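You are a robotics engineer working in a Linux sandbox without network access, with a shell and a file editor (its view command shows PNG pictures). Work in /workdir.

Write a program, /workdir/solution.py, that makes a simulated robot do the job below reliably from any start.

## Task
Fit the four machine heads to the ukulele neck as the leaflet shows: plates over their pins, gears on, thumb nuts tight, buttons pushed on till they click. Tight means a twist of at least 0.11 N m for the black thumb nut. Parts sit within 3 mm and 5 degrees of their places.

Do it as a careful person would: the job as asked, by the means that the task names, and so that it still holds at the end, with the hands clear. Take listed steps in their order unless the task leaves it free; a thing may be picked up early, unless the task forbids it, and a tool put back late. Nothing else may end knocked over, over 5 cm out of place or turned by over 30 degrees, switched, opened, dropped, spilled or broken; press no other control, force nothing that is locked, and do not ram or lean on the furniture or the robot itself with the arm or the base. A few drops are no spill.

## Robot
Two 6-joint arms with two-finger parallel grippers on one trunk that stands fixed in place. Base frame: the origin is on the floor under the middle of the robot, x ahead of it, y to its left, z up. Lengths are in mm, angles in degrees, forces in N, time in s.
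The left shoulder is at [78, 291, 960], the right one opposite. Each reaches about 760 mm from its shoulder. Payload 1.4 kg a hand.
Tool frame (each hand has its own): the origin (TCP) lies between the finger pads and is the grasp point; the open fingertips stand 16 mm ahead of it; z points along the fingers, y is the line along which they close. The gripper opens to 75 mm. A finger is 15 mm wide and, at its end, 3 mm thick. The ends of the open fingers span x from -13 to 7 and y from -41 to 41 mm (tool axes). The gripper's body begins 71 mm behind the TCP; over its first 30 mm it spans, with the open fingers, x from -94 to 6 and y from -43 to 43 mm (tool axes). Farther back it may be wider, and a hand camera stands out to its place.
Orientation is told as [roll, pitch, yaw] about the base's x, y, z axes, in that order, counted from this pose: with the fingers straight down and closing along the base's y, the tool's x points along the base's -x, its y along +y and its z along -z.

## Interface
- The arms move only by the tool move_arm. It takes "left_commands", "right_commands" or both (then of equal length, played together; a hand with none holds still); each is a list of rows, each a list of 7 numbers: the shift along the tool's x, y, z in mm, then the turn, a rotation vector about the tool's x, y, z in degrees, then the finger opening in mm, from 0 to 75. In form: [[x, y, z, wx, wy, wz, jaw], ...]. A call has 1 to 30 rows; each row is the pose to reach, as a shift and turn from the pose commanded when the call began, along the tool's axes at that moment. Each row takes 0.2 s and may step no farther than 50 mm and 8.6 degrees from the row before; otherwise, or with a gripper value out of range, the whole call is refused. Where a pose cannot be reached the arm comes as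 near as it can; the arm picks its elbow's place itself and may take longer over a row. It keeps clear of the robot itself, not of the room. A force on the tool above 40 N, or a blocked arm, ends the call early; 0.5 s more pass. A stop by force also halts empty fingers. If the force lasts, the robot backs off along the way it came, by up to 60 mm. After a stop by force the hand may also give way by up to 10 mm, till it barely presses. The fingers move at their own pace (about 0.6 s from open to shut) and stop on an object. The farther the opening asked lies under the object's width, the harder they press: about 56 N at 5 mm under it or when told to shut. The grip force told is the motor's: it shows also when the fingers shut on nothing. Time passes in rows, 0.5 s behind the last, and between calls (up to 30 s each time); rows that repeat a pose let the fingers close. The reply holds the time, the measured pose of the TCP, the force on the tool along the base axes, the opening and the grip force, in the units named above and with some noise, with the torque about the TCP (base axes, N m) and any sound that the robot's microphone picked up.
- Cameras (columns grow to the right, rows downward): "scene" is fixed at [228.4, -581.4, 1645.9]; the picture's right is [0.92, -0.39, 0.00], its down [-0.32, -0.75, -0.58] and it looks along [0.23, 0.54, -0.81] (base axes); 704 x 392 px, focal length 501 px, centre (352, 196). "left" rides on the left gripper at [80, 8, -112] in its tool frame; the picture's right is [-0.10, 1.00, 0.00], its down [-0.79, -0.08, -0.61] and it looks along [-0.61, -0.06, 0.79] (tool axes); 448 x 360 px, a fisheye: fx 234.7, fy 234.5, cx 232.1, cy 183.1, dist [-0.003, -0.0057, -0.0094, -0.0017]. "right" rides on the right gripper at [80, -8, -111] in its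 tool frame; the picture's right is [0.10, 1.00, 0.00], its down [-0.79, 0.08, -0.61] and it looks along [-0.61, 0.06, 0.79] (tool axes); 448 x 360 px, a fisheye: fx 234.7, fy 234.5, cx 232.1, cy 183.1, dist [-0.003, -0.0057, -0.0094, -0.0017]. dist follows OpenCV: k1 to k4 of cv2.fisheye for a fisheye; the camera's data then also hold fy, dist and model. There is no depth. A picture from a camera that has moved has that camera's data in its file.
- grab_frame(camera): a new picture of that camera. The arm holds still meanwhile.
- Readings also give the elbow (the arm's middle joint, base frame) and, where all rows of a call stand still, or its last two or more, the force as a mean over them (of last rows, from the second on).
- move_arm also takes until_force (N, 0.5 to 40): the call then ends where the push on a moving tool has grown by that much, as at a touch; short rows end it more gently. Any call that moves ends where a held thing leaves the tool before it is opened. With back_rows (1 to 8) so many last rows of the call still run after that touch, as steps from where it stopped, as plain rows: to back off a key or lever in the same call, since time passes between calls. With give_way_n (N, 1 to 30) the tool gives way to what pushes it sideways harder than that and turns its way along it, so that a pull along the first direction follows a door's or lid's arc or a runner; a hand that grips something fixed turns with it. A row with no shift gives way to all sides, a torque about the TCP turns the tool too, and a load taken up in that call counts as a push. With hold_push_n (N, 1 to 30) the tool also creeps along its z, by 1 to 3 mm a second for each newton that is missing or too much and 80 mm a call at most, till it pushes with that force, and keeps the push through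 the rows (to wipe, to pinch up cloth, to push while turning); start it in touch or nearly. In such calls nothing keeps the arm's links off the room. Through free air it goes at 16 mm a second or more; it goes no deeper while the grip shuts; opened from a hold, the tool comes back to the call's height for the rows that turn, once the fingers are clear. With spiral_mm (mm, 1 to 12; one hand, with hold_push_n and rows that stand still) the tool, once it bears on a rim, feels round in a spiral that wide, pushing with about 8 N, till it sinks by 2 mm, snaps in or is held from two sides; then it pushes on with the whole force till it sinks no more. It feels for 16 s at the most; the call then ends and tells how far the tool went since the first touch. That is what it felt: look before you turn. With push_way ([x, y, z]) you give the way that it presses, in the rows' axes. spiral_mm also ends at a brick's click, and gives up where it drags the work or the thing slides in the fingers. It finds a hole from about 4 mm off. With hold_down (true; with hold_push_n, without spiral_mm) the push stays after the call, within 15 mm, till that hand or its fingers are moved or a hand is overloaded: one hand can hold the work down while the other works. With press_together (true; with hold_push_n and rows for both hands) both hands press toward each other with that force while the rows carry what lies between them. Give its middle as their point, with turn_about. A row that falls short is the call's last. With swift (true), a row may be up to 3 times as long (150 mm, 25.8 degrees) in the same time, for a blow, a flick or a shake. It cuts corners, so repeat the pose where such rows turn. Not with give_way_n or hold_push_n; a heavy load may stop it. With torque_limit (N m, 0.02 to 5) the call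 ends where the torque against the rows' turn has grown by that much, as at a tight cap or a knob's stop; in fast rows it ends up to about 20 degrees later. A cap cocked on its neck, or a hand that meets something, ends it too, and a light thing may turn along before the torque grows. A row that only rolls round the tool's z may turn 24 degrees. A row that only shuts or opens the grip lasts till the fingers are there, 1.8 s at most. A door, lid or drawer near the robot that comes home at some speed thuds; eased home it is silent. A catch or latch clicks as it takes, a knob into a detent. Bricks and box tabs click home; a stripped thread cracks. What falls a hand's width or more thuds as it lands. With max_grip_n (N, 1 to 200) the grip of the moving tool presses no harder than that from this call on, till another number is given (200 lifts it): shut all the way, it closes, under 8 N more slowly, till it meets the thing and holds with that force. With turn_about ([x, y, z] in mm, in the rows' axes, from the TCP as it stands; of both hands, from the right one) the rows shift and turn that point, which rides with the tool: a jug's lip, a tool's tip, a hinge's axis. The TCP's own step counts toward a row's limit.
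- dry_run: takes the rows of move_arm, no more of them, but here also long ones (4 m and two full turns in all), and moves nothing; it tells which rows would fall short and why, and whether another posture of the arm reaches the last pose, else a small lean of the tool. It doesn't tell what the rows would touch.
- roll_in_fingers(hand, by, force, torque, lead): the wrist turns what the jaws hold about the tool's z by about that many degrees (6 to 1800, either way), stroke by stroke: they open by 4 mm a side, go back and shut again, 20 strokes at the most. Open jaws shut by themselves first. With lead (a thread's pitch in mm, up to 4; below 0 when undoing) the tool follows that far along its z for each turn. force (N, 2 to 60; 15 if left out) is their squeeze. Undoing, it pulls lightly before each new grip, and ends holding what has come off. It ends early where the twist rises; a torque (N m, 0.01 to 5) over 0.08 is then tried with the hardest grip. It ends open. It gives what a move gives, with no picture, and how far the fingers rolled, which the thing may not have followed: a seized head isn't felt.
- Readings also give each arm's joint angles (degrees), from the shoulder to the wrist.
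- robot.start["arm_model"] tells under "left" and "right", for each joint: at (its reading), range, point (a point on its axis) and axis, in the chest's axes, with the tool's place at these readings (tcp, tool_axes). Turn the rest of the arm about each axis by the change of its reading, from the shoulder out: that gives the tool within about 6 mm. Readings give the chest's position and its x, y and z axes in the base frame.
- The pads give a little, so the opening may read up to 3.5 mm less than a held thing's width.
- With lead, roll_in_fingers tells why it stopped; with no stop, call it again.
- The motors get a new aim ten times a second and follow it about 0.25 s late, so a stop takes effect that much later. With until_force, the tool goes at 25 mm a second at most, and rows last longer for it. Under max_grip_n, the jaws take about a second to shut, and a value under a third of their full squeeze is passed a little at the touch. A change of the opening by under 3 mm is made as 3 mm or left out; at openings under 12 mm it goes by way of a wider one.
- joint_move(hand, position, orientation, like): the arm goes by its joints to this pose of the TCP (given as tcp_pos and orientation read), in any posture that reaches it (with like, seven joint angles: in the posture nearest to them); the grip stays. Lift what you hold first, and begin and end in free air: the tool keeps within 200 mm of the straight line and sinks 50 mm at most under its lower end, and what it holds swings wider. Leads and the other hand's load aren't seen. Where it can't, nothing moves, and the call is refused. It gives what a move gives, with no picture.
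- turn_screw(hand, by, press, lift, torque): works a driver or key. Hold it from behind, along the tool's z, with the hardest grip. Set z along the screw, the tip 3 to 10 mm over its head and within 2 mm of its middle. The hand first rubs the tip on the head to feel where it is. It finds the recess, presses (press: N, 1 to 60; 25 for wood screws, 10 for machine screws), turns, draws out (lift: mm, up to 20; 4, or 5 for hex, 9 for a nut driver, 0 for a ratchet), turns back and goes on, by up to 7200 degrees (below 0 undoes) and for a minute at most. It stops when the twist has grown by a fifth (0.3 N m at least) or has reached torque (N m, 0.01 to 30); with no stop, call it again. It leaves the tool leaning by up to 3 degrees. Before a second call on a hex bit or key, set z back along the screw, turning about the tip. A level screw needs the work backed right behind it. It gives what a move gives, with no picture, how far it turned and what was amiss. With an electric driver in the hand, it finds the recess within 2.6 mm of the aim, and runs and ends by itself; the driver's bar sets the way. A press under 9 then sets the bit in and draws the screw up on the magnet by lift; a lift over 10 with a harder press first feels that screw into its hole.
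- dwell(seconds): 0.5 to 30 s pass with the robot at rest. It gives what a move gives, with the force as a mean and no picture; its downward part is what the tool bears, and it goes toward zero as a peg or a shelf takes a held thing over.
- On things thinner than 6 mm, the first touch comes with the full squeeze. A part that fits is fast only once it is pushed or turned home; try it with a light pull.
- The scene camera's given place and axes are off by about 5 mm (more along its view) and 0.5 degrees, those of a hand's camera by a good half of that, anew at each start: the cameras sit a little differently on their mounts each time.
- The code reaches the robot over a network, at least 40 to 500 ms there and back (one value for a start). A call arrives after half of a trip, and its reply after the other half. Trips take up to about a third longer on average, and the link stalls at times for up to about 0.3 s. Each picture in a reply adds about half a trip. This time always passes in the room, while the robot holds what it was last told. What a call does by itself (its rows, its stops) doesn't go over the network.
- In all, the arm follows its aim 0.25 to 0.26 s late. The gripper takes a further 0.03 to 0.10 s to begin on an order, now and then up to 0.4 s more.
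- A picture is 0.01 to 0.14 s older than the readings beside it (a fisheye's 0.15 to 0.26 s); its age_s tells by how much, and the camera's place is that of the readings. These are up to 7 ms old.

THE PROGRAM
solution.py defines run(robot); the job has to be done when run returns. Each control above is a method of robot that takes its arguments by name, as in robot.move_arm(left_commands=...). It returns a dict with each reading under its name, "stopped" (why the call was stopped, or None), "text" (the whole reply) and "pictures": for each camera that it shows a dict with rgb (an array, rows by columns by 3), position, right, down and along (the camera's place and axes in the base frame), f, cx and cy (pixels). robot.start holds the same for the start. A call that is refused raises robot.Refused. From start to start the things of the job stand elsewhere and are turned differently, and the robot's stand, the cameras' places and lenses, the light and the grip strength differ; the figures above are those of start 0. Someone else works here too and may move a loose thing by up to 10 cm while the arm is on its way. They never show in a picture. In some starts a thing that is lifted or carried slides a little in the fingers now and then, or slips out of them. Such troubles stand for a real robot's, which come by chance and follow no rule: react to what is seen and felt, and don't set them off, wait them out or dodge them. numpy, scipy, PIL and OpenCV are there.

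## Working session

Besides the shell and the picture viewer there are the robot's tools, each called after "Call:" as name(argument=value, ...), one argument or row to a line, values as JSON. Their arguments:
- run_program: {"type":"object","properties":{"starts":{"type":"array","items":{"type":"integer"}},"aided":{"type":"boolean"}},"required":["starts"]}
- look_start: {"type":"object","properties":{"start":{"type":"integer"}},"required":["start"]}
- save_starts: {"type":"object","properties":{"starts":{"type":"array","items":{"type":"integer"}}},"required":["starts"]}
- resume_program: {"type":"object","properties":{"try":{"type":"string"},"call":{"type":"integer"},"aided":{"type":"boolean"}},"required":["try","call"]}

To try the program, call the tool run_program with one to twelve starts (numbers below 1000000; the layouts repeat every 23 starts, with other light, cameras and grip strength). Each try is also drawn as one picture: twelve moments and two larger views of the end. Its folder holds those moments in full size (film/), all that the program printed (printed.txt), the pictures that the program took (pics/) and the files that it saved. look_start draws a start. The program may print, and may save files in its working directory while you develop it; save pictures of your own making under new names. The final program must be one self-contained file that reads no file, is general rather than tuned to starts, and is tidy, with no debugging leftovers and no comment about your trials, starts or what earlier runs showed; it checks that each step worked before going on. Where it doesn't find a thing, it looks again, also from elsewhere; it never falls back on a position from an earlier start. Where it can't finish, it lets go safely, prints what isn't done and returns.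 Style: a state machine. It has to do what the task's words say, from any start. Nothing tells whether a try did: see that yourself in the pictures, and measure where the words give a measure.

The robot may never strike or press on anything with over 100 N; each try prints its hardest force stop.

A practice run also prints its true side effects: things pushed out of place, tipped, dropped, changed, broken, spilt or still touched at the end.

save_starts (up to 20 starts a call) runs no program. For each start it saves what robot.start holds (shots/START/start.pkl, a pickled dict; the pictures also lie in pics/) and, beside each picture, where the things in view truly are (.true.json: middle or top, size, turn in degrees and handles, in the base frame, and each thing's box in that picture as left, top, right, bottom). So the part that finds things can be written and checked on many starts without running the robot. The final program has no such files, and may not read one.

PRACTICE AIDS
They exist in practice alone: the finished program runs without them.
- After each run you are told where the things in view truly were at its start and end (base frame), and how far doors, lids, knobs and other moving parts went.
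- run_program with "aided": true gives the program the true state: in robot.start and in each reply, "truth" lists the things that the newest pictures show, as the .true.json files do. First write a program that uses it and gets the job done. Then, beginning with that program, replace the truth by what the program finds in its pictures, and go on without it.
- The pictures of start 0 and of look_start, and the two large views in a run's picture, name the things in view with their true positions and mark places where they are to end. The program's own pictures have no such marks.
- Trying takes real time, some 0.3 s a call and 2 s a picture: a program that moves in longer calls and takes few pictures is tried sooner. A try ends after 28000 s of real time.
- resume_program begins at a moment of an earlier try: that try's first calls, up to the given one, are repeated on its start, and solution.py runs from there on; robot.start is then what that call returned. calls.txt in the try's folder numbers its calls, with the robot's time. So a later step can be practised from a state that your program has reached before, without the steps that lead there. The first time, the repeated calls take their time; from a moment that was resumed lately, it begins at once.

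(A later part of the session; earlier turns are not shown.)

```bash
cd /workdir && cat dev/src/30_kinematics.py dev/src/40_estimate.py dev/src/50_vision.py
```

```text
# ---------------------------------------------------------------------------------- kinematics

JOINTS = [0, 1, 3, 4, 5, 6]


class Linkage:
    """One arm's kinematics as its motors see it, for any number of postures at once."""

    def __init__(self, start, side):
        model = start["arm_model"][side]
        at, axes = np.array(model["at"])[JOINTS], np.array(model["axis"])[JOINTS]
        base, shoulder, elbow, wrist, bend, _ = np.array(model["point"])[JOINTS]
        centre = bend + axes[4] * ((wrist - bend) @ axes[4])
        self.limits = np.array(model["range"], float)[JOINTS]
        self.limits[0] = np.sort(self.limits[0] * np.sign(axes[0, 2]))
        self.foot = np.array([*base[:2], shoulder[2] + start["chest position"][2]])
        self.offset = np.linalg.norm((shoulder - base)[:2])
        self.upper, self.fore = np.linalg.norm(elbow - shoulder), np.linalg.norm(wrist - elbow)
        self.crook = np.degrees(np.arccos((wrist - elbow)[2] / self.fore)) - at[1] - at[2]
        self.limits[2, 0] = 8 - self.crook
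        self.drop = np.linalg.norm(centre - wrist)
        self.tool = np.array(model["tool_axes"]) @ (model["tcp"] - centre)

    def links(self, q):
        """The frames at the elbow, the wrist and the TCP."""
        q = np.moveaxis(np.asarray(q, float), -1, 0)
        elbow = frame(self.foot) @ spin(2, q[0]) @ flat(self.offset, 0) @ spin(1, q[1]) @ flat(0, 0, self.upper)
        wrist = elbow @ spin(1, q[2] + self.crook) @ flat(0, 0, self.fore) @ spin(1, q[3] - self.crook)
        return elbow, wrist, wrist @ flat(0, 0, self.drop) @ spin(0, q[4] - 90) @ spin(2, q[5]) @ frame(self.tool)

    def pose(self, q):
        return self.links(q)[-1]

    def joints(self, pose):
        """The posture for a pose; out of reach, the elbow's angle falls below its straight value."""
        centre = carry(pose, -self.tool) - self.foot
        swing = bearing(centre)
        local = spin(2, -swing) @ pose
        pitch = np.arctan2(local[..., 0, 2], local[..., 2, 2]) % (2 * np.pi)
        bend = -np.degrees(np.arcsin(np.clip(local[..., 1, 2], -1, 1)))
        roll = np.degrees(np.arctan2(local[..., 1, 0], local[..., 1, 1]))
        out = np.hypot(centre[..., 0], centre[..., 1]) - self.offset - self.drop * np.sin(pitch)
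        up = centre[..., 2] - self.drop * np.cos(pitch)
        cosine = (out ** 2 + up ** 2 - self.upper ** 2 - self.fore ** 2) / (2 * self.upper * self.fore)
        knee = np.arccos(np.clip(cosine, -1, 1))
        lift = np.arctan2(out, up) - np.arctan2(self.fore * np.sin(knee), self.upper + self.fore * np.cos(knee))
        lift, knee = np.degrees(lift), np.degrees(knee) - self.crook - 100 * np.maximum(cosine - 1, 0)
        return np.stack([swing, lift, knee, np.degrees(pitch) - lift - knee, bend + 90, roll], -1)

    def spare(self, q):
        """How many degrees lie between a posture and the nearest end of a joint's use."""
        return np.minimum(q - self.limits[:, 0], self.limits[:, 1] - q).min(-1)

    def jacobian(self, q, point=(0, 0, 0)):
        """Motion of a point of the tool (mm) and turn (degrees) in base axes, per degree of each joint."""
        poses = self.pose(q + np.vstack([np.zeros(6), 0.01 * np.eye(6)])) @ frame(point)
        moves = twist_of(inverse(poses[0]) @ poses[1:]) / 0.01
        return np.vstack([poses[0, :3, :3] @ moves[:, :3].T, poses[0, :3, :3] @ moves[:, 3:].T])

    def leverage(self, q):
        """How far the hand's weight hangs out from each joint, in units of 300 mm."""
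        elbow, wrist, tool = self.links(q)
        weight = carry(tool, (-self.tool[0], 0, -110))
        out = np.stack([np.cos(np.radians(q[..., 0])), np.sin(np.radians(q[..., 0])), 0 * q[..., 0]], -1)
        levers = [((weight - origin) * out).sum(-1) for origin in (self.foot, elbow[..., :3, 3], wrist[..., :3, 3])]
        sideways = -100 * np.sin(np.radians(q[..., 4] - 90))
        return np.stack([0 * sideways, *levers, sideways, 0 * sideways], -1) / 300


# ---------------------------------------------------------------------------------- estimation

class Filter:
    """A Kalman filter over named blocks. A pose is any function of a batch of states."""

    def __init__(self):
        self.mean, self.cov, self.blocks = np.zeros(0), np.zeros((0, 0)), {}

    def reset(self, name, sigma):
        """Give a block, new or old, the mean zero and its own doubt."""
        if name not in self.blocks:
            self.blocks[name] = slice(len(self.mean), len(self.mean) + len(sigma))
            self.mean, self.cov = np.pad(self.mean, (0, len(sigma))), np.pad(self.cov, (0, len(sigma)))
        self.fade(name, np.zeros(len(sigma)), sigma)

    def fade(self, name, keep, sigma):
        block = self.blocks[name]
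        self.mean[block] *= keep
        self.cov[block] *= keep[:, None]
        self.cov[:, block] *= keep
        self.loosen(name, np.sqrt(1 - keep ** 2) * sigma)

    def loosen(self, name, sigma):
        block = self.blocks[name]
        self.cov[block, block] += np.diag(np.square(sigma))

    def tie(self, name, slope):
        """Replace a block by a linear function of the state's error."""
        block = self.blocks[name]
        change = np.eye(len(self.mean))
        change[block] = slope
        self.cov = change @ self.cov @ change.T
        self.mean[block] = 0

    def linearise(self, function, state=None):
        """A pose and the slope of its own twist over the state."""
        state = self.mean if state is None else state
        poses = function(state + np.vstack([0 * state, 1e-3 * np.eye(len(state))]))
        return poses[0], twist_of(inverse(poses[0]) @ poses[1:]).T / 1e-3

    def update(self, function, seen, information, pull):
        """Take in a cost of t'(information)t + 2 pull't on the twist t from the seen pose."""
        state = self.mean
        for _ in range(3):
            pose, slope = self.linearise(function, state)
            off = twist_of(inverse(seen) @ pose) + slope @ (self.mean - state)
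            cross = self.cov @ slope.T
            gain = cross @ inverse(np.eye(6) + information @ slope @ cross)
            state = self.mean - gain @ (information @ off + pull)
        cov = self.cov - gain @ information @ cross.T
        self.mean, self.cov = state, (cov + cov.T) / 2


class Thing:
    """Something whose pose is estimated in the frame of its parent: the bench, the neck or a hand."""

    def __init__(self, belief, kind, shape, parent, local, sigma):
        self.belief, self.kind, self.shape = belief, kind, shape
        self.trust = 1.0
        self.put(parent, local, sigma)

    def put(self, parent, local, sigma):
        self.parent, self.local = parent, local
        self.belief.reset(self, sigma)

    def hand_over(self, parent):
        local, slope = self.belief.linearise(lambda x: inverse(parent.poses(x)) @ self.poses(x))
        self.parent, self.local = parent, local
        self.belief.tie(self, slope)

    def poses(self, x):
        own = self.local @ twisted(x[..., self.belief.blocks[self]])
        return own if self.parent is None else self.parent.poses(x) @ own

    @property
    def pose(self):
        return self.poses(self.belief.mean)

    @property
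    def middle(self):
        return carry(self.pose, self.shape.middle)

    def seen_from(self, other):
        return inverse(other.pose) @ self.pose

    def doubt(self, other):
        """Standard deviations of its twist relative to another thing."""
        slope = self.belief.linearise(lambda x: inverse(other.poses(x)) @ self.poses(x))[1]
        return np.sqrt(np.diag(slope @ self.belief.cov @ slope.T))


class ArmModel:
    """Where a hand and its camera truly are, given the motors' readings."""

    DOUBTS = {
        "zero": [1.5, 2, 2, 2.5, 2.5, 2.5],
        "gain": [0.3, 0.3, 0.3, 0.3, 0.3, 0.3],
        "sag": [0, 0.6, 0.6, 1, 1, 0],
        "foot": [3, 3, 3, 0.3, 0.3, 0.3],
        "wrist": [3, 3, 3, 1, 1, 1],
        "camera": [2.5, 2.5, 2.5, 0.4, 0.4, 0.4],
        "drift": [0.08, 0.1, 0.1, 0.15, 0.15, 0.15],
        "play": [0.08, 0.03, 0.03, 0.06, 0.08, 0.12],
    }
    MIDDLE = np.array([0, 45, 80, 45, 90, 0])
    BENDING = 0.055

    def __init__(self, belief, start, side):
        self.belief, self.side = belief, side
        self.linkage = Linkage(start, side)
        self.read = read_pose(start, side)
        self.q, self.lag = self.linkage.joints(self.read), np.zeros(6)
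        self.mount = inverse(self.read) @ camera_pose(start["pictures"][side])
        for name, sigma in self.DOUBTS.items():
            belief.reset((side, name), np.array(sigma))

    def note(self, reply, aim):
        """Take new readings. Links bend under a load; errors that no formula holds fade as the joints move."""
        self.read = read_pose(reply, self.side)
        q = self.linkage.joints(self.read)
        self.lag = self.linkage.joints(aim) - q
        q = q - self.BENDING * (self.lag - np.clip(self.lag, -0.4, 0.4))
        moved = np.abs(q - self.q)
        self.q = q
        self.belief.fade((self.side, "drift"), np.full(6, np.exp(-moved.max() / 40)), self.DOUBTS["drift"])
        self.belief.fade((self.side, "play"), np.exp(-(moved / 0.25) ** 2), self.DOUBTS["play"])

    def block(self, x, name):
        return x[..., self.belief.blocks[self.side, name]]

    def true_poses(self, x, q):
        error = (self.block(x, "zero") + self.block(x, "drift") + self.block(x, "play")
                 + self.block(x, "gain") * (q - self.MIDDLE) / 60 + self.block(x, "sag") * self.linkage.leverage(q))
        foot = frame(self.linkage.foot)
        return (foot @ twisted(self.block(x, "foot")) @ inverse(foot)
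                @ self.linkage.pose(q + error) @ twisted(self.block(x, "wrist")))

    def poses(self, x):
        return self.true_poses(x, self.q)

    def camera_poses(self, x, q):
        return self.true_poses(x, q) @ self.mount @ twisted(self.block(x, "camera"))

    @property
    def pose(self):
        return self.poses(self.belief.mean)

    def pose_at(self, q):
        return self.true_poses(self.belief.mean, q)

    def joints_for(self, pose):
        """The readings at which the hand truly has this pose."""
        q = self.linkage.joints(pose @ inverse(self.pose) @ self.read)
        for _ in range(4):
            q = self.linkage.joints(pose @ inverse(self.pose_at(q)) @ self.linkage.pose(q))
        return q


def read_pose(reply, side):
    pose = np.eye(4)
    pose[:3, :3] = Rotation.from_euler("xyz", reply[side + "_orientation"], degrees=True).as_matrix()
    pose[:3, 3] = reply[side + "_tcp_pos"]
    return pose @ spin(1, 180)


def camera_pose(data):
    pose = np.eye(4)
    pose[:3, :3] = Rotation.from_matrix(np.array([data["right"], data["down"], data["along"]]).T).as_matrix()
    pose[:3, 3] = data["position"]
    return pose


# -------------------------------------------------------------------------------------- vision

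def colour_features(rgb):
    """Redness, yellowness and brightness, as logarithms."""
    logs = np.log(rgb + 4)
    return np.stack([logs[..., 0] - logs[..., 1], logs[..., 1] - logs[..., 2], logs[..., 1]], -1)


def likeness(material, colour):
    """How much a colour, told relative to the bench's, looks like a material: 0 to 1."""
    red, yellow, bright = colour[..., 0], colour[..., 1], colour[..., 2]
    if material == "bench":
        return (ramp(red, -0.1, -0.05) * ramp(red, 0.15, 0.08) * ramp(yellow, -0.15, -0.07)
                * ramp(yellow, 0.28, 0.16) * ramp(bright, -1.35, -0.95))
    if material == "wood":
        return ramp(red, 0.1, 0.26) * ramp(yellow, 0.45, 0.3) * ramp(bright, -2.1, -1.6)
    if material == "brass":
        return ramp(yellow, 0.15, 0.38) * ramp(bright, -1.7, -1.2) * ramp(red, 0.36, 0.26)
    if material == "black":
        return ramp(bright, -0.75, -1.25) * ramp(red, 0.3, 0.2)
    pale = ramp(yellow, -0.05, -0.15) * ramp(red, 0.1, 0.0)
    return pale * ramp(bright, -0.8, -0.4) if material == "ivory" else pale


def boundary(material, inner, outer):
    """How much a pair of colours looks like the edge of a material: 0 to 1."""
    def gained(name):
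        return likeness(name, inner) - likeness(name, outer)

    darker = outer[..., 2] - inner[..., 2]
    if material == "post":
        return ramp(outer[..., 0] - inner[..., 0], 0.05, 0.2) * likeness("wood", outer)
    if material == "wood":
        return likeness("wood", inner) * np.maximum(1 - likeness("wood", outer), ramp(inner[..., 0] - outer[..., 0], 0.07, 0.17))
    if material == "finger":
        return ramp(inner[..., 2], -0.3, -0.6) * np.maximum(ramp(darker, 0.15, 0.5), -gained("wood"))
    if material == "paper":
        brighter = 0.7 * ramp(-darker, 0.05, 0.25) * likeness("ivory", inner)
        return np.maximum(brighter, likeness("bench", outer) * likeness("steel", inner))
    if material == "steel":
        on_grey = 0.6 * likeness("steel", outer) * ramp(np.abs(darker), 0.08, 0.3)
        return np.maximum.reduce([gained("steel"), -gained("bench"), -gained("wood"), on_grey])
    if material == "black":
        return np.maximum(gained("black"), likeness("black", inner) * ramp(darker, 0.15, 0.5))
    if material in ("gloss", "face"):
        change = ramp(np.linalg.norm((inner - outer) * (2, 2, 1), axis=-1), 0.05, 0.25)
        glare = ramp(inner[..., 2], 0.4, 0.6) * ramp(darker, -0.1, -0.3)
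        return change * (ramp(inner[..., 0], 0.16, 0.08) if material == "gloss" else np.maximum(likeness("brass", inner), glare))
    if material == "ivory":
        return np.maximum(gained("ivory"), 0.7 * likeness("ivory", inner) * ramp(np.abs(darker), 0.05, 0.2))
    return np.maximum(gained(material), 0)


def sample(image, pixels):
    shape = pixels.shape[:-1]
    pixels = pixels.reshape(-1, 2).astype(np.float32)
    rows = np.pad(pixels, ((0, 256 - len(pixels) % 256), (0, 0))).reshape(-1, 256, 2)
    values = cv2.remap(image, rows, None, cv2.INTER_LINEAR, borderMode=cv2.BORDER_REPLICATE)
    return values.reshape(-1, *image.shape[2:])[:len(pixels)].reshape(shape + image.shape[2:])


class Picture:
    """One picture of a hand's fisheye camera."""

    def __init__(self, data, bench_colour):
        self.focus = np.array([data["f"], data["fy"]])
        self.centre = np.array([data["cx"], data["cy"]])
        self.bend = np.array([*data["dist"][::-1], 1])
        rgb = np.asarray(data["rgb"], np.float32)
        self.size = np.array(rgb.shape[1::-1])
        self.light = 255 * (rgb / 255) ** 2.2
        colour = colour_features(cv2.GaussianBlur(rgb, (0, 0), 0.7))
        self.bench_colour = self.commonest(colour[:240:2, ::2].reshape(-1, 3), bench_colour)
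        self.colour = (colour - self.bench_colour).astype(np.float32)

    @staticmethod
    def commonest(colours, guess):
        for width in (0.1, 0.07, 0.05, 0.04):
            near = (np.abs(colours - guess) < (width, 1.4 * width, 0.8)).all(1)
            if near.sum() < 1200:
                break
            guess = np.median(colours[near], axis=0)
        return guess

    def project(self, points):
        radius = np.hypot(points[..., 0], points[..., 1]) + 1e-9
        angle = np.minimum(np.arctan2(radius, points[..., 2]), 1.35)
        return self.centre + self.focus * points[..., :2] * (angle * np.polyval(self.bend, angle ** 2) / radius)[..., None]

    def rays(self, pixels):
        offsets = (pixels - self.centre) / self.focus
        radius = angle = np.linalg.norm(offsets, axis=-1, keepdims=True) + 1e-9
        for _ in range(6):
            angle = radius / np.polyval(self.bend, angle ** 2)
        return np.concatenate([offsets * np.sin(angle) / radius, np.cos(angle)], -1)

    def shows(self, pixels):
        """Inside the lens's circle and above the gripper's body."""
        return ((pixels > 4).all(-1) & (pixels[..., 0] < self.size[0] - 5) & (pixels[..., 1] < self.centre[1] + 55)
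                & (np.linalg.norm(pixels - self.centre, axis=-1) < 0.94 * self.focus[0]))

    def edges(self, pixels, normals, materials, reach):
        """Along each normal, the distance to the best edge of that material, and its weight."""
        steps = span(reach + 3, 0.5)
        lines = pixels[:, None] + normals[:, None] * steps[:, None]
        across = (normals[:, ::-1] * (1, -1))[:, None]
        light = sum(sample(self.light, lines + k * across) for k in (-1, 0, 1)) / 3
        slope = np.linalg.norm(light[:, 7:-3] - light[:, 3:-7], axis=2)
        rgb = 255 * (light / 255) ** (1 / 2.2)
        contrast = np.linalg.norm(rgb[:, 7:-3] - rgb[:, 3:-7], axis=2)
        colour = colour_features(rgb) - self.bench_colour
        fits = np.zeros_like(slope)
        for material in set(materials):
            rows = materials == material
            fits[rows] = boundary(material, colour[rows, :-10], colour[rows, 10:])
        steps = steps[5:-5]
        peaks = (slope[:, 1:-1] >= slope[:, :-2]) & (slope[:, 1:-1] > slope[:, 2:])
        merit = peaks * (np.sqrt(contrast) * fits * np.exp(-0.5 * (steps / reach) ** 2))[:, 1:-1]
        rows, best = np.arange(len(pixels)), merit.argmax(1) + 1
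        before, top, after = (slope[rows, best + k] for k in (-1, 0, 1))
        distances = steps[best] + np.clip(0.25 * (before - after) / np.minimum(before - 2 * top + after, -1e-6), -0.5, 0.5)
        return distances, (merit.max(1) > 0) * fits[rows, best] * ramp(contrast[rows, best], 0, 20)


@dataclass
class Sighting:
    """A shape's pose in the camera's frame, what the edges say about it and how many of them agree."""
    pose: np.ndarray
    information: np.ndarray
    pull: np.ndarray
    support: float
    count: int
    snugness: float = 0.0

    def misfit(self, expected, cov):
        """How badly the edges go with an expected pose: minus twice the log of their likelihood."""
        off = twist_of(inverse(self.pose) @ expected)
        slope, growth = self.information @ off + self.pull, np.eye(6) + self.information @ cov
        return off @ (slope + self.pull) - slope @ cov @ np.linalg.solve(growth, slope) + np.linalg.slogdet(growth)[1]


class Tracker:
    """Fits a shape's outline to a picture. Screens are the (shape, pose) pairs that may hide it."""

    FLOOR = np.diag(np.square([0.12, 0.12, 0.12, 0.12, 0.12, 0.12]))
    BLOOM = 0.25  # how much too wide or narrow an outline may seem, in pixels
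    SIZE_DOUBT = 0.25

    def __init__(self, picture, shape, screens):
        self.picture, self.shape = picture, shape
        self.screens = [(screen, inverse(pose)) for screen, pose in screens]

    def outline(self, pose):
        """The visible outline: points, normals and materials."""
        eye = inverse(pose)[:3, 3]
        step = max(np.linalg.norm(eye) / self.picture.focus[0] * 2.5, self.shape.radius / 90)
        points, normals, materials = self.shape.outline(eye, step)
        beside = carry(pose, points + normals * step / 2)
        shown = self.picture.shows(self.picture.project(beside))
        for screen, into in self.screens:
            shown &= ~screen.hides(into[:3, 3], carry(into, beside - 3.5 * unit(beside)), 1.0)
        return points[shown], normals[shown], materials[shown]

    def pixels(self, pose, points, normals):
        pixels = self.picture.project(carry(pose, points))
        return pixels, unit(self.picture.project(carry(pose, points + 0.1 * normals)) - pixels)

    def scores(self, pose, twists, width=2.5):
        """How well the outline at a pose, moved by each twist, lies between the right colours."""
        points, normals, materials = self.outline(pose)
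        if len(points) < 8:
            return np.zeros(len(twists))
        pixels, outward = self.pixels(pose @ twisted(twists), points, normals)
        inner, outer = (sample(self.picture.colour, pixels + way * width * outward) for way in (-1, 1))
        total = sum(boundary(material, inner[:, materials == material], outer[:, materials == material]).sum(1)
                    for material in set(materials))
        return total / len(points)

    def sparse_scores(self, pose, twists):
        """Like scores, for far-flung twists of a big flat shape: sums up what shows of its outline."""
        points, normals, materials = self.shape.outline(inverse(pose)[:3, 3], 25)
        pixels, outward = self.pixels(pose @ twisted(twists), points, normals)
        inner, outer = (sample(self.picture.colour, pixels + way * 4 * outward) for way in (-1, 1))
        return (boundary(materials[0], inner, outer) * self.picture.shows(pixels)).sum(1)

    def find(self, expected, cov):
        """Fit near the expected pose; where that is in doubt, search by trial poses first."""
        random = np.random.default_rng(0)
        points = self.outline(expected)[0][::4]
        if len(points) < 2:
            return self.fit(expected, expected, cov)
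        pose, spread, size = expected, cov, self.picture.focus[0] * self.shape.radius / np.linalg.norm(expected[:3, 3])
        for _ in range(4):
            twists = random.multivariate_normal(np.zeros(6), 1.5 * spread, 500, check_valid="ignore")
            moves = self.picture.project(carry(pose @ twisted(twists[:40]), points)) - self.picture.project(carry(pose, points))
            blur = np.sqrt(np.mean(moves ** 2))
            if blur < 1.8:
                break
            best = twists[np.argsort(-self.scores(pose, twists, np.clip(blur / 2, 2, max(2, min(size / 5, 9)))))[:20]]
            pose, spread = pose @ twisted((best[0] + np.median(best, axis=0)) / 2), np.cov(best.T) * 0.7 + 0.02 * spread
        return self.fit(pose, expected, cov, (5, 3, 2, 1.5) if blur > 1 or pose is not expected else (3, 2, 1.5))

    def fit(self, pose, expected, cov, reaches=(5, 3, 2, 1.5)):
        """Starting from a pose, balance the edges against the expected pose and its covariance."""
        sighting = Sighting(pose, np.zeros((6, 6)), np.zeros(6), 0.0, 0)
        nudges = twisted(0.01 * np.eye(6))
        for reach in reaches:
            points, normals, materials = self.outline(pose)
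            if len(points) < 8:
                return Sighting(pose, np.zeros((6, 6)), np.zeros(6), 0.0, len(points))
            pixels, outward = self.pixels(pose, points, normals)
            distances, weights = self.picture.edges(pixels, outward, materials, reach)
            slopes = ((self.picture.project(carry(pose @ nudges, points)) - pixels) * outward).sum(-1).T / 0.01
            slopes = np.c_[slopes, np.ones(len(points))]
            off, step = twist_of(inverse(expected) @ pose), np.zeros(7)
            for _ in range(4):
                misses = slopes @ step - distances
                trust = weights / (1 + (misses / (0.35 * reach)) ** 2) / 0.6 ** 2
                normal = slopes.T @ (slopes * trust[:, None])
                normal[6, 6] += 1 / self.BLOOM ** 2
                pull = -slopes.T @ (trust * distances)
                share = normal[:6, 6] / normal[6, 6]
                information = normal[:6, :6] - np.outer(share, normal[6, :6])
                reduced = pull[:6] - share * pull[6]
                step[:6] = np.linalg.solve(np.eye(6) + cov @ information, -off - cov @ reduced)
                step[6] = -(pull[6] + normal[6, :6] @ step[:6]) / normal[6, 6]
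            pose = pose @ twisted(step[:6])
            ray = np.r_[inverse(pose)[:3, 3], 0, 0, 0] * self.SIZE_DOUBT / self.shape.radius
            soften = inverse(np.eye(6) + information @ (self.FLOOR + np.outer(ray, ray)))
            misses = np.where(weights > 0.3, np.abs(slopes @ step - distances), 9)
            support = (misses < 1.2).sum() / max(((misses < 1.2) | (materials != "post")).sum(), 1)
            sighting = Sighting(pose, soften @ information, soften @ (reduced + information @ step[:6]),
                                support, len(points), np.exp(-(misses / 0.6) ** 2).mean())
        return sighting
```

```bash
cd /workdir && cat dev/src/60_arm.py dev/src/65_room.py dev/src/70_shop.py
```

```text
# -------------------------------------------------------------------------------------- motion

class Trouble(Exception):
    """A step did not go as meant."""


class Arm:
    """Sends one arm along joint postures and keeps track of the pose it was last told."""

    STEP_MM, STEP_DEGREES = 36, 6
    STIFFNESS = np.array([80, 80, 80, 10, 10, 10])  # N m per radian

    def __init__(self, robot, belief, side):
        self.robot, self.side = robot, side
        self.model = ArmModel(belief, robot.start, side)
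        self.linkage = self.model.linkage
        self.reply = robot.start
        self.aim, self.settled = self.model.read, 0
        self.jaw = min(self.gap, 75)
        self.held = None

    @property
    def gap(self):
        return self.reply[self.side + "_finger_gap"]

    @property
    def force(self):
        return np.array(self.reply.get(self.side + "_mean force", self.reply[self.side + "_force"]))

    @property
    def torque(self):
        return np.array(self.reply[self.side + "_wrist_torque"])

    @property
    def pose(self):
        return self.model.pose

    @property
    def aimed_joints(self):
        return self.linkage.joints(self.aim)

    def send(self, postures, jaws=None, **options):
        """Play one row per posture. Returns why the robot ended early, if it did."""
        poses = self.linkage.pose(np.clip(postures, self.linkage.limits[:, 0] + 1, self.linkage.limits[:, 1] - 1))
        jaws = np.broadcast_to(self.jaw if jaws is None else jaws, len(poses))
        while len(poses):
            twists = twist_of(inverse(self.aim) @ poses[:30])
            steps = np.linalg.norm(np.diff(twists, axis=0, prepend=0).reshape(-1, 2, 3), axis=2)
            allowed = (steps < np.array([49, 8.5]) * (1 + 2 * options.get("swift", 0))).all(1)
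            count = int(np.cumprod(allowed & (np.linalg.norm(twists[:, 3:], axis=1) < 175)).sum())
            if count == 0:
                poses, jaws = np.r_[[self.aim @ twisted(twists[0] / 2)], poses], np.r_[jaws[0], jaws]
                continue
            rows = np.c_[twists[:count], np.clip(jaws[:count], 0, 75)].tolist()
            try:
                self.reply = self.robot.move_arm(**{self.side + "_commands": rows}, **options)
            except self.robot.Refused as refusal:
                return str(refusal)
            ended = self.reply["stopped"] or next((key for key in self.reply if "out of reach" in key), None)
            self.aim, self.jaw = read_pose(self.reply, self.side) if ended else poses[count - 1], jaws[count - 1]
            self.model.note(self.reply, self.aim)
            if ended:
                self.settled = 0
                return ended
            poses, jaws = poses[count:], jaws[count:]
        return None

    def between(self, postures, step=STEP_MM):
        """Rows from the present aim through these postures."""
        rows = [self.aimed_joints]
        for goal in postures:
            if self.linkage.spare(goal) < -1:
                raise Trouble(f"the {self.side} arm does not reach there")
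            poses = self.linkage.pose(np.linspace(rows[-1], goal, 13))
            twists = twist_of(inverse(poses[:-1]) @ poses[1:]) * 12
            need = max(np.linalg.norm(twists[:, :3], axis=1).max() / step,
                       np.linalg.norm(twists[:, 3:], axis=1).max() / self.STEP_DEGREES)
            rows += list(np.linspace(rows[-1], goal, int(need) + 2)[1:])
        return rows[1:]

    def strain(self, q, point, force, torque=(0, 0, 0)):
        """How far beyond a posture to aim for a point of the tool to exert a force and a torque (N m)."""
        load = np.r_[np.degrees(force) / 1000, torque] @ self.linkage.jacobian(q, point)
        return np.degrees(load / self.STIFFNESS) * (1 + self.model.BENDING)

    def rocked(self, rows, point=TIP, count=9):
        """The rows with a rocking about a point of the tool that dies away at the last of them.

        It moves every joint beyond its friction, which so leaves the joints where they are aimed."""
        slope = self.linkage.jacobian(rows[0], point)
        turn = np.r_[0, 0, 0, carry(spin(2, rows[-1][0]), (0.95, 0.85, 0.5))]
        swing = np.linalg.solve(slope.T @ slope + 0.01 * np.eye(6), slope.T @ turn)
        rows = list(rows) + [rows[-1]] * count
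        return [row + swing * min(left / count, 1) * (-1) ** left for left, row in zip(range(len(rows))[::-1], rows)]

    def play(self, rows, jaws=None, **options):
        ended = self.send(rows, jaws, **options)
        if ended:
            raise Trouble(f"the {self.side} arm ended early: {ended}")

    def move(self, postures, jaw=None, settle=False, step=STEP_MM):
        """Go through free air."""
        rows = self.between(postures, step)
        self.play(rows + (self.rocked(rows[-1:]) if settle else []), jaw)
        if settle:
            self.settled += 1
            self.aim = self.aim @ twisted(twist_of(inverse(self.aim) @ self.model.read) / min(self.settled, 10))

    def glide(self, goal, point=TIP, force=(0, 0, 0), torque=(0, 0, 0), step=3):
        """Go a short way to a true pose and press there with a point of the tool."""
        q = self.model.joints_for(goal)
        rows = self.between([q], step)
        if np.any(force) or np.any(torque):
            rows += list(q + np.outer((0, 0, 0.3, 0.6, 1), self.strain(q, point, force, torque)))
        self.play(self.rocked(rows, point))

    def within_reach(self, pose):
        """The pose, leaned toward or away from the shoulder as little as the joints need."""
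        tip, leans = carry(pose, TIP), span(24, 2)
        pivot = flat(*tip, bearing(tip - self.linkage.foot))
        poses = pivot @ spin(1, leans) @ inverse(pivot) @ pose
        return poses[np.argmax(np.minimum(self.linkage.spare(self.model.joints_for(poses)), 2) - np.abs(leans) / 100)]

    def lift(self, height, step=6):
        self.glide(self.within_reach(raised(self.pose, height)), step=step)

    def coax(self, goal, point, press, drag, lean, captive):
        """Work a hole over the peg on whose end its rim has caught.

        One side of the rim leans ahead, dips past the end and is drawn against the peg's flank. That
        centres the hole, which is then righted. A captive hole is first pushed to the other side."""
        marks = [(0, 0, 0, 0.5), (4, 1, -0.8, 1)] if captive else [(0, 1, 0, 0), (3, 1, 0, 1)]
        marks = np.array(marks + [(10, 1, 1, 1), (12, 1, 1, 1), (17, 0, 0.5, 1), (19, 0, 0, 1)])
        leans, drags, presses = (np.interp(np.arange(20), marks[:, 0], column) for column in marks.T[1:])
        q = self.model.joints_for(leaned(goal, point, press, drag, lean * leans))
        q += [self.strain(row, point, a * drag + b * press) for row, a, b in zip(q, drags, presses)]
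        self.play(self.rocked(self.between(q[:1], 6) + list(q[1:]), point))

    def set_jaw(self, *openings):
        self.play([self.aimed_joints] * len(openings), openings)


# ----------------------------------------------------------------------------------- the room

def box_distance(points, low, high):
    over = np.maximum(np.subtract(low, points), points - high)
    return np.linalg.norm(np.maximum(over, 0), axis=-1) + np.minimum(over.max(-1), 0)


def hand_balls(gap):
    """Balls (x, y, z, radius) that cover the hand; the first eight are the fingers' ends."""
    ends = [(5.5, 1.5, 15, 1.5), (-3, 1.5, 15, 1.5), (4, 3, 0, 3), (-16, 2.5, 0, 3)]
    roots = [(1, 6, -20, 6), (-35, 5, -20, 6), (-3, 10, -42, 10), (-32, 9, -42, 10), (-62, 8, -42, 10),
             (-5, 12, -62, 12), (-45, 12, -62, 12), (-83, 12, -62, 12)]
    fingers = [(x, way * (gap / 2 + y), z, r) for x, y, z, r in ends + roots for way in (-1, 1)]
    body = [(x, y, -86, 17) for x in (-10, -44, -78) for y in (-30, 30)]
    return np.array(fingers + body + [(-44, 0, -125, 34), (-44, 0, -170, 40), (30, 0, -140, 12), (86, 0, -119, 24)], float)


class Heights:
    """How high things stand on the bench, carved out of the views that show it bare.

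    Shiny things mirror the bench in their flanks, so up to some height a top alone counts too."""

    CELL, CORNER, CELLS = 3.0, np.array([0.0, -750.0]), (310, 500)
    LEVELS = np.array([4, 12, 22, 33, 44, 54, 64, 74, 95, 130, 180, 240.0])
    SHINY = 75

    def __init__(self, shop):
        self.floor = shop.bench.pose[2, 3]
        self.cells = self.CORNER + self.CELL * grid(*map(np.arange, self.CELLS))
        standing = np.ones(len(self.cells), bool)
        self.layers = []
        for level in self.LEVELS:
            points = np.c_[self.cells, np.full(len(self.cells), self.floor + level)]
            seen, clear, bare = sum(view.votes(points[standing], shop) for view in shop.survey)
            if not self.layers:
                self.bare = ((bare >= 1) & (bare >= 0.7 * seen)).reshape(self.CELLS)
                self.top = cv2.morphologyEx(self.bare.astype(np.uint8), cv2.MORPH_CLOSE, np.ones((15, 15), np.uint8)) > 0
            standing[standing] = (seen > 0) & (clear < 0.25 * seen)
            layer = standing.copy()
            if 20 < level < self.SHINY:
                layer[self.top.ravel()] |= self.floating(shop, points[self.top.ravel()])
            self.layers.append(cv2.morphologyEx(layer.reshape(self.CELLS).astype(np.uint8), cv2.MORPH_OPEN, np.ones((3, 3), np.uint8)))
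        self.distances = None

    def floating(self, shop, points):
        """Which points hide the bench from several views and lie in front of it in hardly any."""
        seen = clear = hiding = 0
        for view in shop.survey:
            eye, votes = view.camera[:3, 3], view.votes(points, shop)
            behind = eye + (points - eye) * (eye[2] - self.floor) / (eye[2] - points[:, 2:])
            seen, clear, hiding = seen + votes[0], clear + votes[1], hiding + (votes[0] > votes[1]) * self.at(self.top, behind)
        return (hiding >= 2) & (seen >= 3) & (clear < 0.2 * seen)

    def leave_out(self, parts):
        """Parts are kept track of one by one, so their places count as bare here."""
        for part in parts:
            near = np.linalg.norm(self.cells - part.middle[:2], axis=1) < part.shape.radius + 7
            self.bare |= near.reshape(self.CELLS)
            for layer in self.layers:
                layer[near.reshape(self.CELLS)] = 0
        self.distances = np.dstack([self.spread(1 - layer) for layer in self.layers])

    def spread(self, free):
        return np.minimum(cv2.distanceTransform(free.astype(np.uint8), cv2.DIST_L2, 5) * self.CELL, 300)

    def at(self, table, points):
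        index = np.clip(np.round((points[..., :2] - self.CORNER) / self.CELL), 0, np.subtract(self.CELLS, 1)).astype(int)
        return table[index[..., 0], index[..., 1]]

    def distance(self, points):
        tops = self.floor + np.append(self.LEVELS[1:], 300)
        return np.hypot(self.at(self.distances, points), np.maximum(points[..., 2:] - tops, 0)).min(-1)


def unscreened(shop, eye, points, beyond=1.0, margin=2):
    """Which rays from the eye to the points, drawn out that many times, miss the platform, the neck and the leaflet."""
    free = np.ones(len(points), bool)
    for shape, pose, doubt in ((PLATFORM, np.eye(4), 12), (NECK, shop.neck.pose, 0), (LEAFLET, shop.leaflet.pose, 4)):
        into = inverse(pose)
        for solid in shape.body[:2]:
            free[free] = solid.entry(carry(into, eye), carry(into, points[free]), margin + doubt) > beyond
    return free


class View:
    """A picture with the readings that belong to it."""

    def __init__(self, picture, arm):
        self.picture, self.model, self.q = picture, arm.model, arm.model.q
        self.fingers = finger_shape(round(arm.gap, 1))

    def cameras(self, x):
        return self.model.camera_poses(x, self.q)

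    @property
    def camera(self):
        return self.cameras(self.model.belief.mean)

    def open_pixels(self):
        """Where the picture shows the room and not the hand."""
        pixels = grid(*map(np.arange, self.picture.size // 4)) * 4 + 1.5
        into = inverse(self.model.pose_at(self.q)) @ self.camera
        hidden = self.fingers.hides(into[:3, 3], carry(into, 400 * self.picture.rays(pixels)), 2.5)
        mask = (self.picture.shows(pixels) & ~hidden).reshape(self.picture.size // 4).T
        return cv2.resize(mask.astype(np.float32), self.picture.size.tolist(), interpolation=cv2.INTER_NEAREST)

    def colours(self, points):
        """The colours that the picture has at points of the room, and which of them it shows."""
        pixels = self.picture.project(carry(inverse(self.camera), points))
        return sample(self.picture.colour, pixels), sample(self.open_pixels, pixels) > 0.5

    def detail(self):
        """The picture's small dark and light marks."""
        bright = self.picture.colour[..., 2]
        marks = np.clip(cv2.GaussianBlur(bright, (0, 0), 1.2) - cv2.GaussianBlur(bright, (0, 0), 6), -0.2, 0.2)
        return marks * cv2.erode(self.open_pixels, np.ones((13, 13), np.uint8))

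    def votes(self, points, shop):
        """For each point: seen; seen in front of the bench or the floor; seen in front of the bench."""
        colour, shown = self.colours(points)
        shown &= np.linalg.norm(points - self.camera[:3, 3], axis=1) < 650
        shown[shown] = unscreened(shop, self.camera[:3, 3], points[shown], 3)
        bare = likeness("bench", colour) > 0.5
        floor = (colour[:, 0] > 0.1) & (colour[:, 1] > 0.15)
        return np.array([shown, shown & (bare | floor), shown & bare], int)


class Shop:
    """What is known about the bench and both arms, with the means to look and to move safely."""

    def __init__(self, robot):
        self.robot, self.belief = robot, Filter()
        self.arms = [Arm(robot, self.belief, side) for side in SIDES]
        self.bench_colours = {side: np.array([0.2, 0.44, 4.8]) for side in SIDES}
        self.bench = self.neck = self.leaflet = self.heights = None
        self.parts, self.survey, self.fitted = [], [], set()
        self.random = np.random.default_rng(0)

    def other(self, arm):
        return self.arms[1 - self.arms.index(arm)]

    # ---- looking

    def look(self, arm):
        """Take a picture and set the hand's pose right by the neck, if it shows."""
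        data = self.robot.grab_frame(camera=arm.side)["pictures"][arm.side]
        picture = Picture(data, self.bench_colours[arm.side])
        self.bench_colours[arm.side] = picture.bench_colour
        view = View(picture, arm)
        view.anchored = self.neck is not None and self.measure(view, self.neck, 0.45, 40)
        return view

    def tracker(self, view, shape, thing=None):
        into = inverse(view.camera)
        screens = [(view.fingers, into @ view.model.pose_at(view.q)), (PLATFORM, into)]
        screens += [(other.shape, into @ other.pose) for other in [self.neck, self.leaflet] + self.parts
                    if other is not None and other is not thing]
        return Tracker(view.picture, shape, screens)

    def measure(self, view, thing, support=0.5, count=12, slack=None, shape=None):
        """Correct the estimates by a thing's outline. False if the picture doesn't bear it out.

        The slack tells how far the thing may have shifted since it was last seen."""
        shape = shape or (thing.shape if thing.parent is self.bench else LIFTED_SHAPES[thing.kind])
        return self.take_in(self.tracker(view, shape, thing), thing, support, count, slack,
                            lambda x: inverse(view.cameras(x)) @ thing.poses(x))

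    def measure_fingers(self, view):
        return self.take_in(Tracker(view.picture, view.fingers, []), None, 0.6, 40, None,
                            lambda x: inverse(view.cameras(x)) @ view.model.true_poses(x, view.q))

    def take_in(self, tracker, thing, support, count, slack, function):
        expected, slope = self.belief.linearise(function)
        cov = slope @ self.belief.cov @ slope.T
        sighting, shifted = tracker.find(expected, cov), False
        if slack is not None:
            wide = cov + np.diag(np.square(slack))
            other = tracker.find(expected, wide)
            shifted = other.support > sighting.support + 0.12 or (
                other.support > sighting.support - 0.03 and other.misfit(expected, wide) + 8 < other.misfit(expected, cov))
            if shifted:
                sighting, cov = other, wide
        off = twist_of(inverse(expected) @ sighting.pose)
        surprise = np.sqrt(off @ np.linalg.solve(cov + 1e-3 * np.eye(6), off))
        good = sighting.support >= support and sighting.count >= count and surprise < 7
        trace("sight", (thing.kind if thing else "fingers") + "*" * bool(shifted), tracker, sighting, off, cov, surprise, good)  # dev
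        if good:
            if shifted:
                self.belief.loosen(thing, slack)
            self.belief.update(function, sighting.pose, sighting.information, sighting.pull)
        return good

    def note_touch(self, thing, point, base, level):
        """A point of a hand or of what it holds rests at a level of the bench's or the neck's frame."""
        def place(x):
            return frame(carry(inverse(base.poses(x)) @ thing.poses(x), point))

        seen = place(self.belief.mean)
        trace("touch", seen[2, 3] - level)  # dev
        seen[2, 3] = level
        self.belief.update(place, seen, np.diag([0, 0, 1 / 0.4 ** 2, 0, 0, 0]), np.zeros(6))

    # ---- keeping clear

    def distances(self, points):
        """From points to the nearest obstacle but the arms, the bench's top, the neck and the loose parts."""
        found = [box_distance(points, PLATFORM.corners.min(0), PLATFORM.corners.max(0)) - 8]
        if self.leaflet is not None:
            local = carry(inverse(self.leaflet.pose @ spin(1, 30)), points)
            found.append(box_distance(local, (0, -210, -100), (150, 210, 297)))
        if self.heights is not None:
            found.append(self.heights.distance(points))
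        return np.min(found, axis=0)

    def beside_neck(self, points):
        """How far points lie beside the neck and its cradle, seen from above."""
        local = carry(inverse(self.neck.pose), points)[..., :2]
        head = (local @ HEADSTOCK_SIDES[:, :2].T + HEADSTOCK_SIDES[:, 2]).max(-1)
        return np.minimum(head, box_distance(local, (-30, -400), (30, 90)))

    def from_neck(self, points, as_it_is):
        """From points to the bench, the neck and its posts, and to the shafts and buttons that it will have."""
        local, beside = carry(inverse(self.neck.pose), points), self.beside_neck(points)
        over = local[..., 2] - 4 * (local[..., 1] < -100)
        found = [np.hypot(np.maximum(beside, 0), np.maximum(over, 0)) + np.minimum(np.maximum(beside, over), 0),
                 box_distance(local, (-36, -45, 0), (36, 45, 21)), local[..., 2] + NECK_HEIGHT]
        for seat in range(len(SEATS)):
            on_shaft = carry(inverse(SEATS[seat]), local) - (0, SHAFT_Y, SHAFT_Z)
            for kind, corners in (("plate", [(SHAFT_END, -6, -6), (0, 6, 6)]), ("button", [(-57, -14, -5), (-30, 14, 5)])):
                if not as_it_is or (kind, seat) in self.fitted:
                    found.append(box_distance(on_shaft, *corners))
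        return np.min(found, axis=0)

    def clearance(self, arm, q, gap, skip=None, working=False, as_it_is=False):
        """The least room round the hand in each posture. At work, the fingers' ends may touch down."""
        balls = hand_balls(gap)
        if arm.held is not None and not working:
            load = carry(arm.held.seen_from(arm.model), box(*zip(arm.held.shape.corners.min(0), arm.held.shape.corners.max(0))))
            balls = np.vstack([balls, np.c_[load, np.zeros(8)]])
        points = carry(arm.model.pose_at(q), balls[:, :3])
        room = self.distances(points)
        if not working:
            other = self.other(arm)
            elbow, wrist, tool = other.linkage.links(other.model.q)
            for ball in (*np.linspace(elbow[:3, 3], wrist[:3, 3], 4), *carry(tool, [(-44, 0, -150), (-44, 0, -50), (60, 0, -115)])):
                room = np.minimum(room, np.linalg.norm(points - ball, axis=-1) - 85)
        shoulder = carry(frame(arm.linkage.foot) @ spin(2, q[..., 0]), (arm.linkage.offset, 0, 0))
        elbow, wrist = (link[..., :3, 3] for link in arm.linkage.links(q)[:2])
        for share, radius in ((-0.1, 75), (0.25, 55), (0.5, 50)):
            room = np.minimum(room, np.linalg.norm(points - (shoulder + share * (elbow - shoulder))[..., None, :], axis=-1) - radius)
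        if self.neck is not None:
            below = self.from_neck(points, as_it_is)
            if working:
                ends = points[..., :8, :]
                below[..., :8] = np.where(ends[..., 2] > self.neck.pose[2, 3] - 5, 99, self.beside_neck(ends))
            room = np.minimum(room, below)
        for part in self.parts:
            if part is not skip and part is not arm.held and part.parent is self.bench:
                local = carry(inverse(part.pose), points)
                room = np.minimum(room, box_distance(local, part.shape.corners.min(0), part.shape.corners.max(0)))
        forearm = self.distances(np.stack([wrist, (3 * wrist + elbow) / 4], -2)) - 42
        return np.minimum((room - balls[:, 3]).min(-1), forearm.min(-1))

    def travel(self, arm, goal, jaw=None, settle=True):
        """Go to a true pose of the hand, rising and drawing in as far as the way needs."""
        if self.clearance(arm, arm.model.q, arm.gap) < 2:
            arm.lift(25)
        start, end = arm.aimed_joints, arm.model.joints_for(arm.within_reach(goal))
        gap = max(arm.gap, jaw or 0)
        need = min(22.0, self.clearance(arm, np.array([start, end]), gap).min() - 1.5)
        routes = []
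        for rise, draw in itertools.product((0, 30, 60, 100, 150, 220), (0, 40, 100)):
            top = min(arm.pose[2, 3], goal[2, 3]) + rise
            vias = [self.drawn_in(arm, q, top, draw) for q in (start, end)]
            stops = [start, *vias, end]
            route = np.concatenate([np.linspace(a, b, count) for a, b, count in zip(stops, stops[1:], (5, 24, 5))])
            if arm.linkage.spare(route).min() > min(3, arm.linkage.spare(np.array([start, end])).min() - 0.1):
                room = self.clearance(arm, route, gap)
                short = max(need - room.min(), 0) + max(22 - room[9:-9].min(), 0) * ramp(np.abs(end - start).max(), 5, 12)
                routes.append((30 * short + rise + draw, stops[1:]))
                if short == 0 and draw == 0:
                    break
        if not routes:
            raise Trouble("no way leads there")
        arm.move(min(routes, key=lambda route: route[0])[1], jaw, settle)

    @staticmethod
    def drawn_in(arm, q, top, draw):
        pose = arm.linkage.pose(q)
        pose[:2, 3] -= draw * unit(pose[:2, 3] - arm.linkage.foot[:2])
        pose[2, 3] += max(top - arm.model.pose_at(q)[2, 3], 0)
        return arm.linkage.joints(pose)

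    def park(self, arm):
        swing = 12 * np.sign(arm.linkage.foot[1])
        goal = lookout(arm, swing, 240, 50, 0)
        if np.linalg.norm(arm.pose[:3, 3] - goal[:3, 3]) > 30:
            self.travel(arm, goal, settle=False)


def hand_pose(place, heading, tilt, point=TIP):
    """The hand with a point of it at a place, the fingers leaning toward a heading and closing level."""
    return frame(place) @ spin(2, heading) @ spin(1, 180 - np.asarray(tilt, float)) @ frame(-np.asarray(point))


def lookout(arm, swing, out, up, tilt, turn=0):
    """A pose told from the arm's own shoulder."""
    place = carry(frame(arm.linkage.foot) @ spin(2, swing) @ frame(np.stack(np.broadcast_arrays(out, 0, up), -1)), (0, 0, 0))
    return hand_pose(place, np.add(swing, turn), tilt, (0, 0, 0))
```

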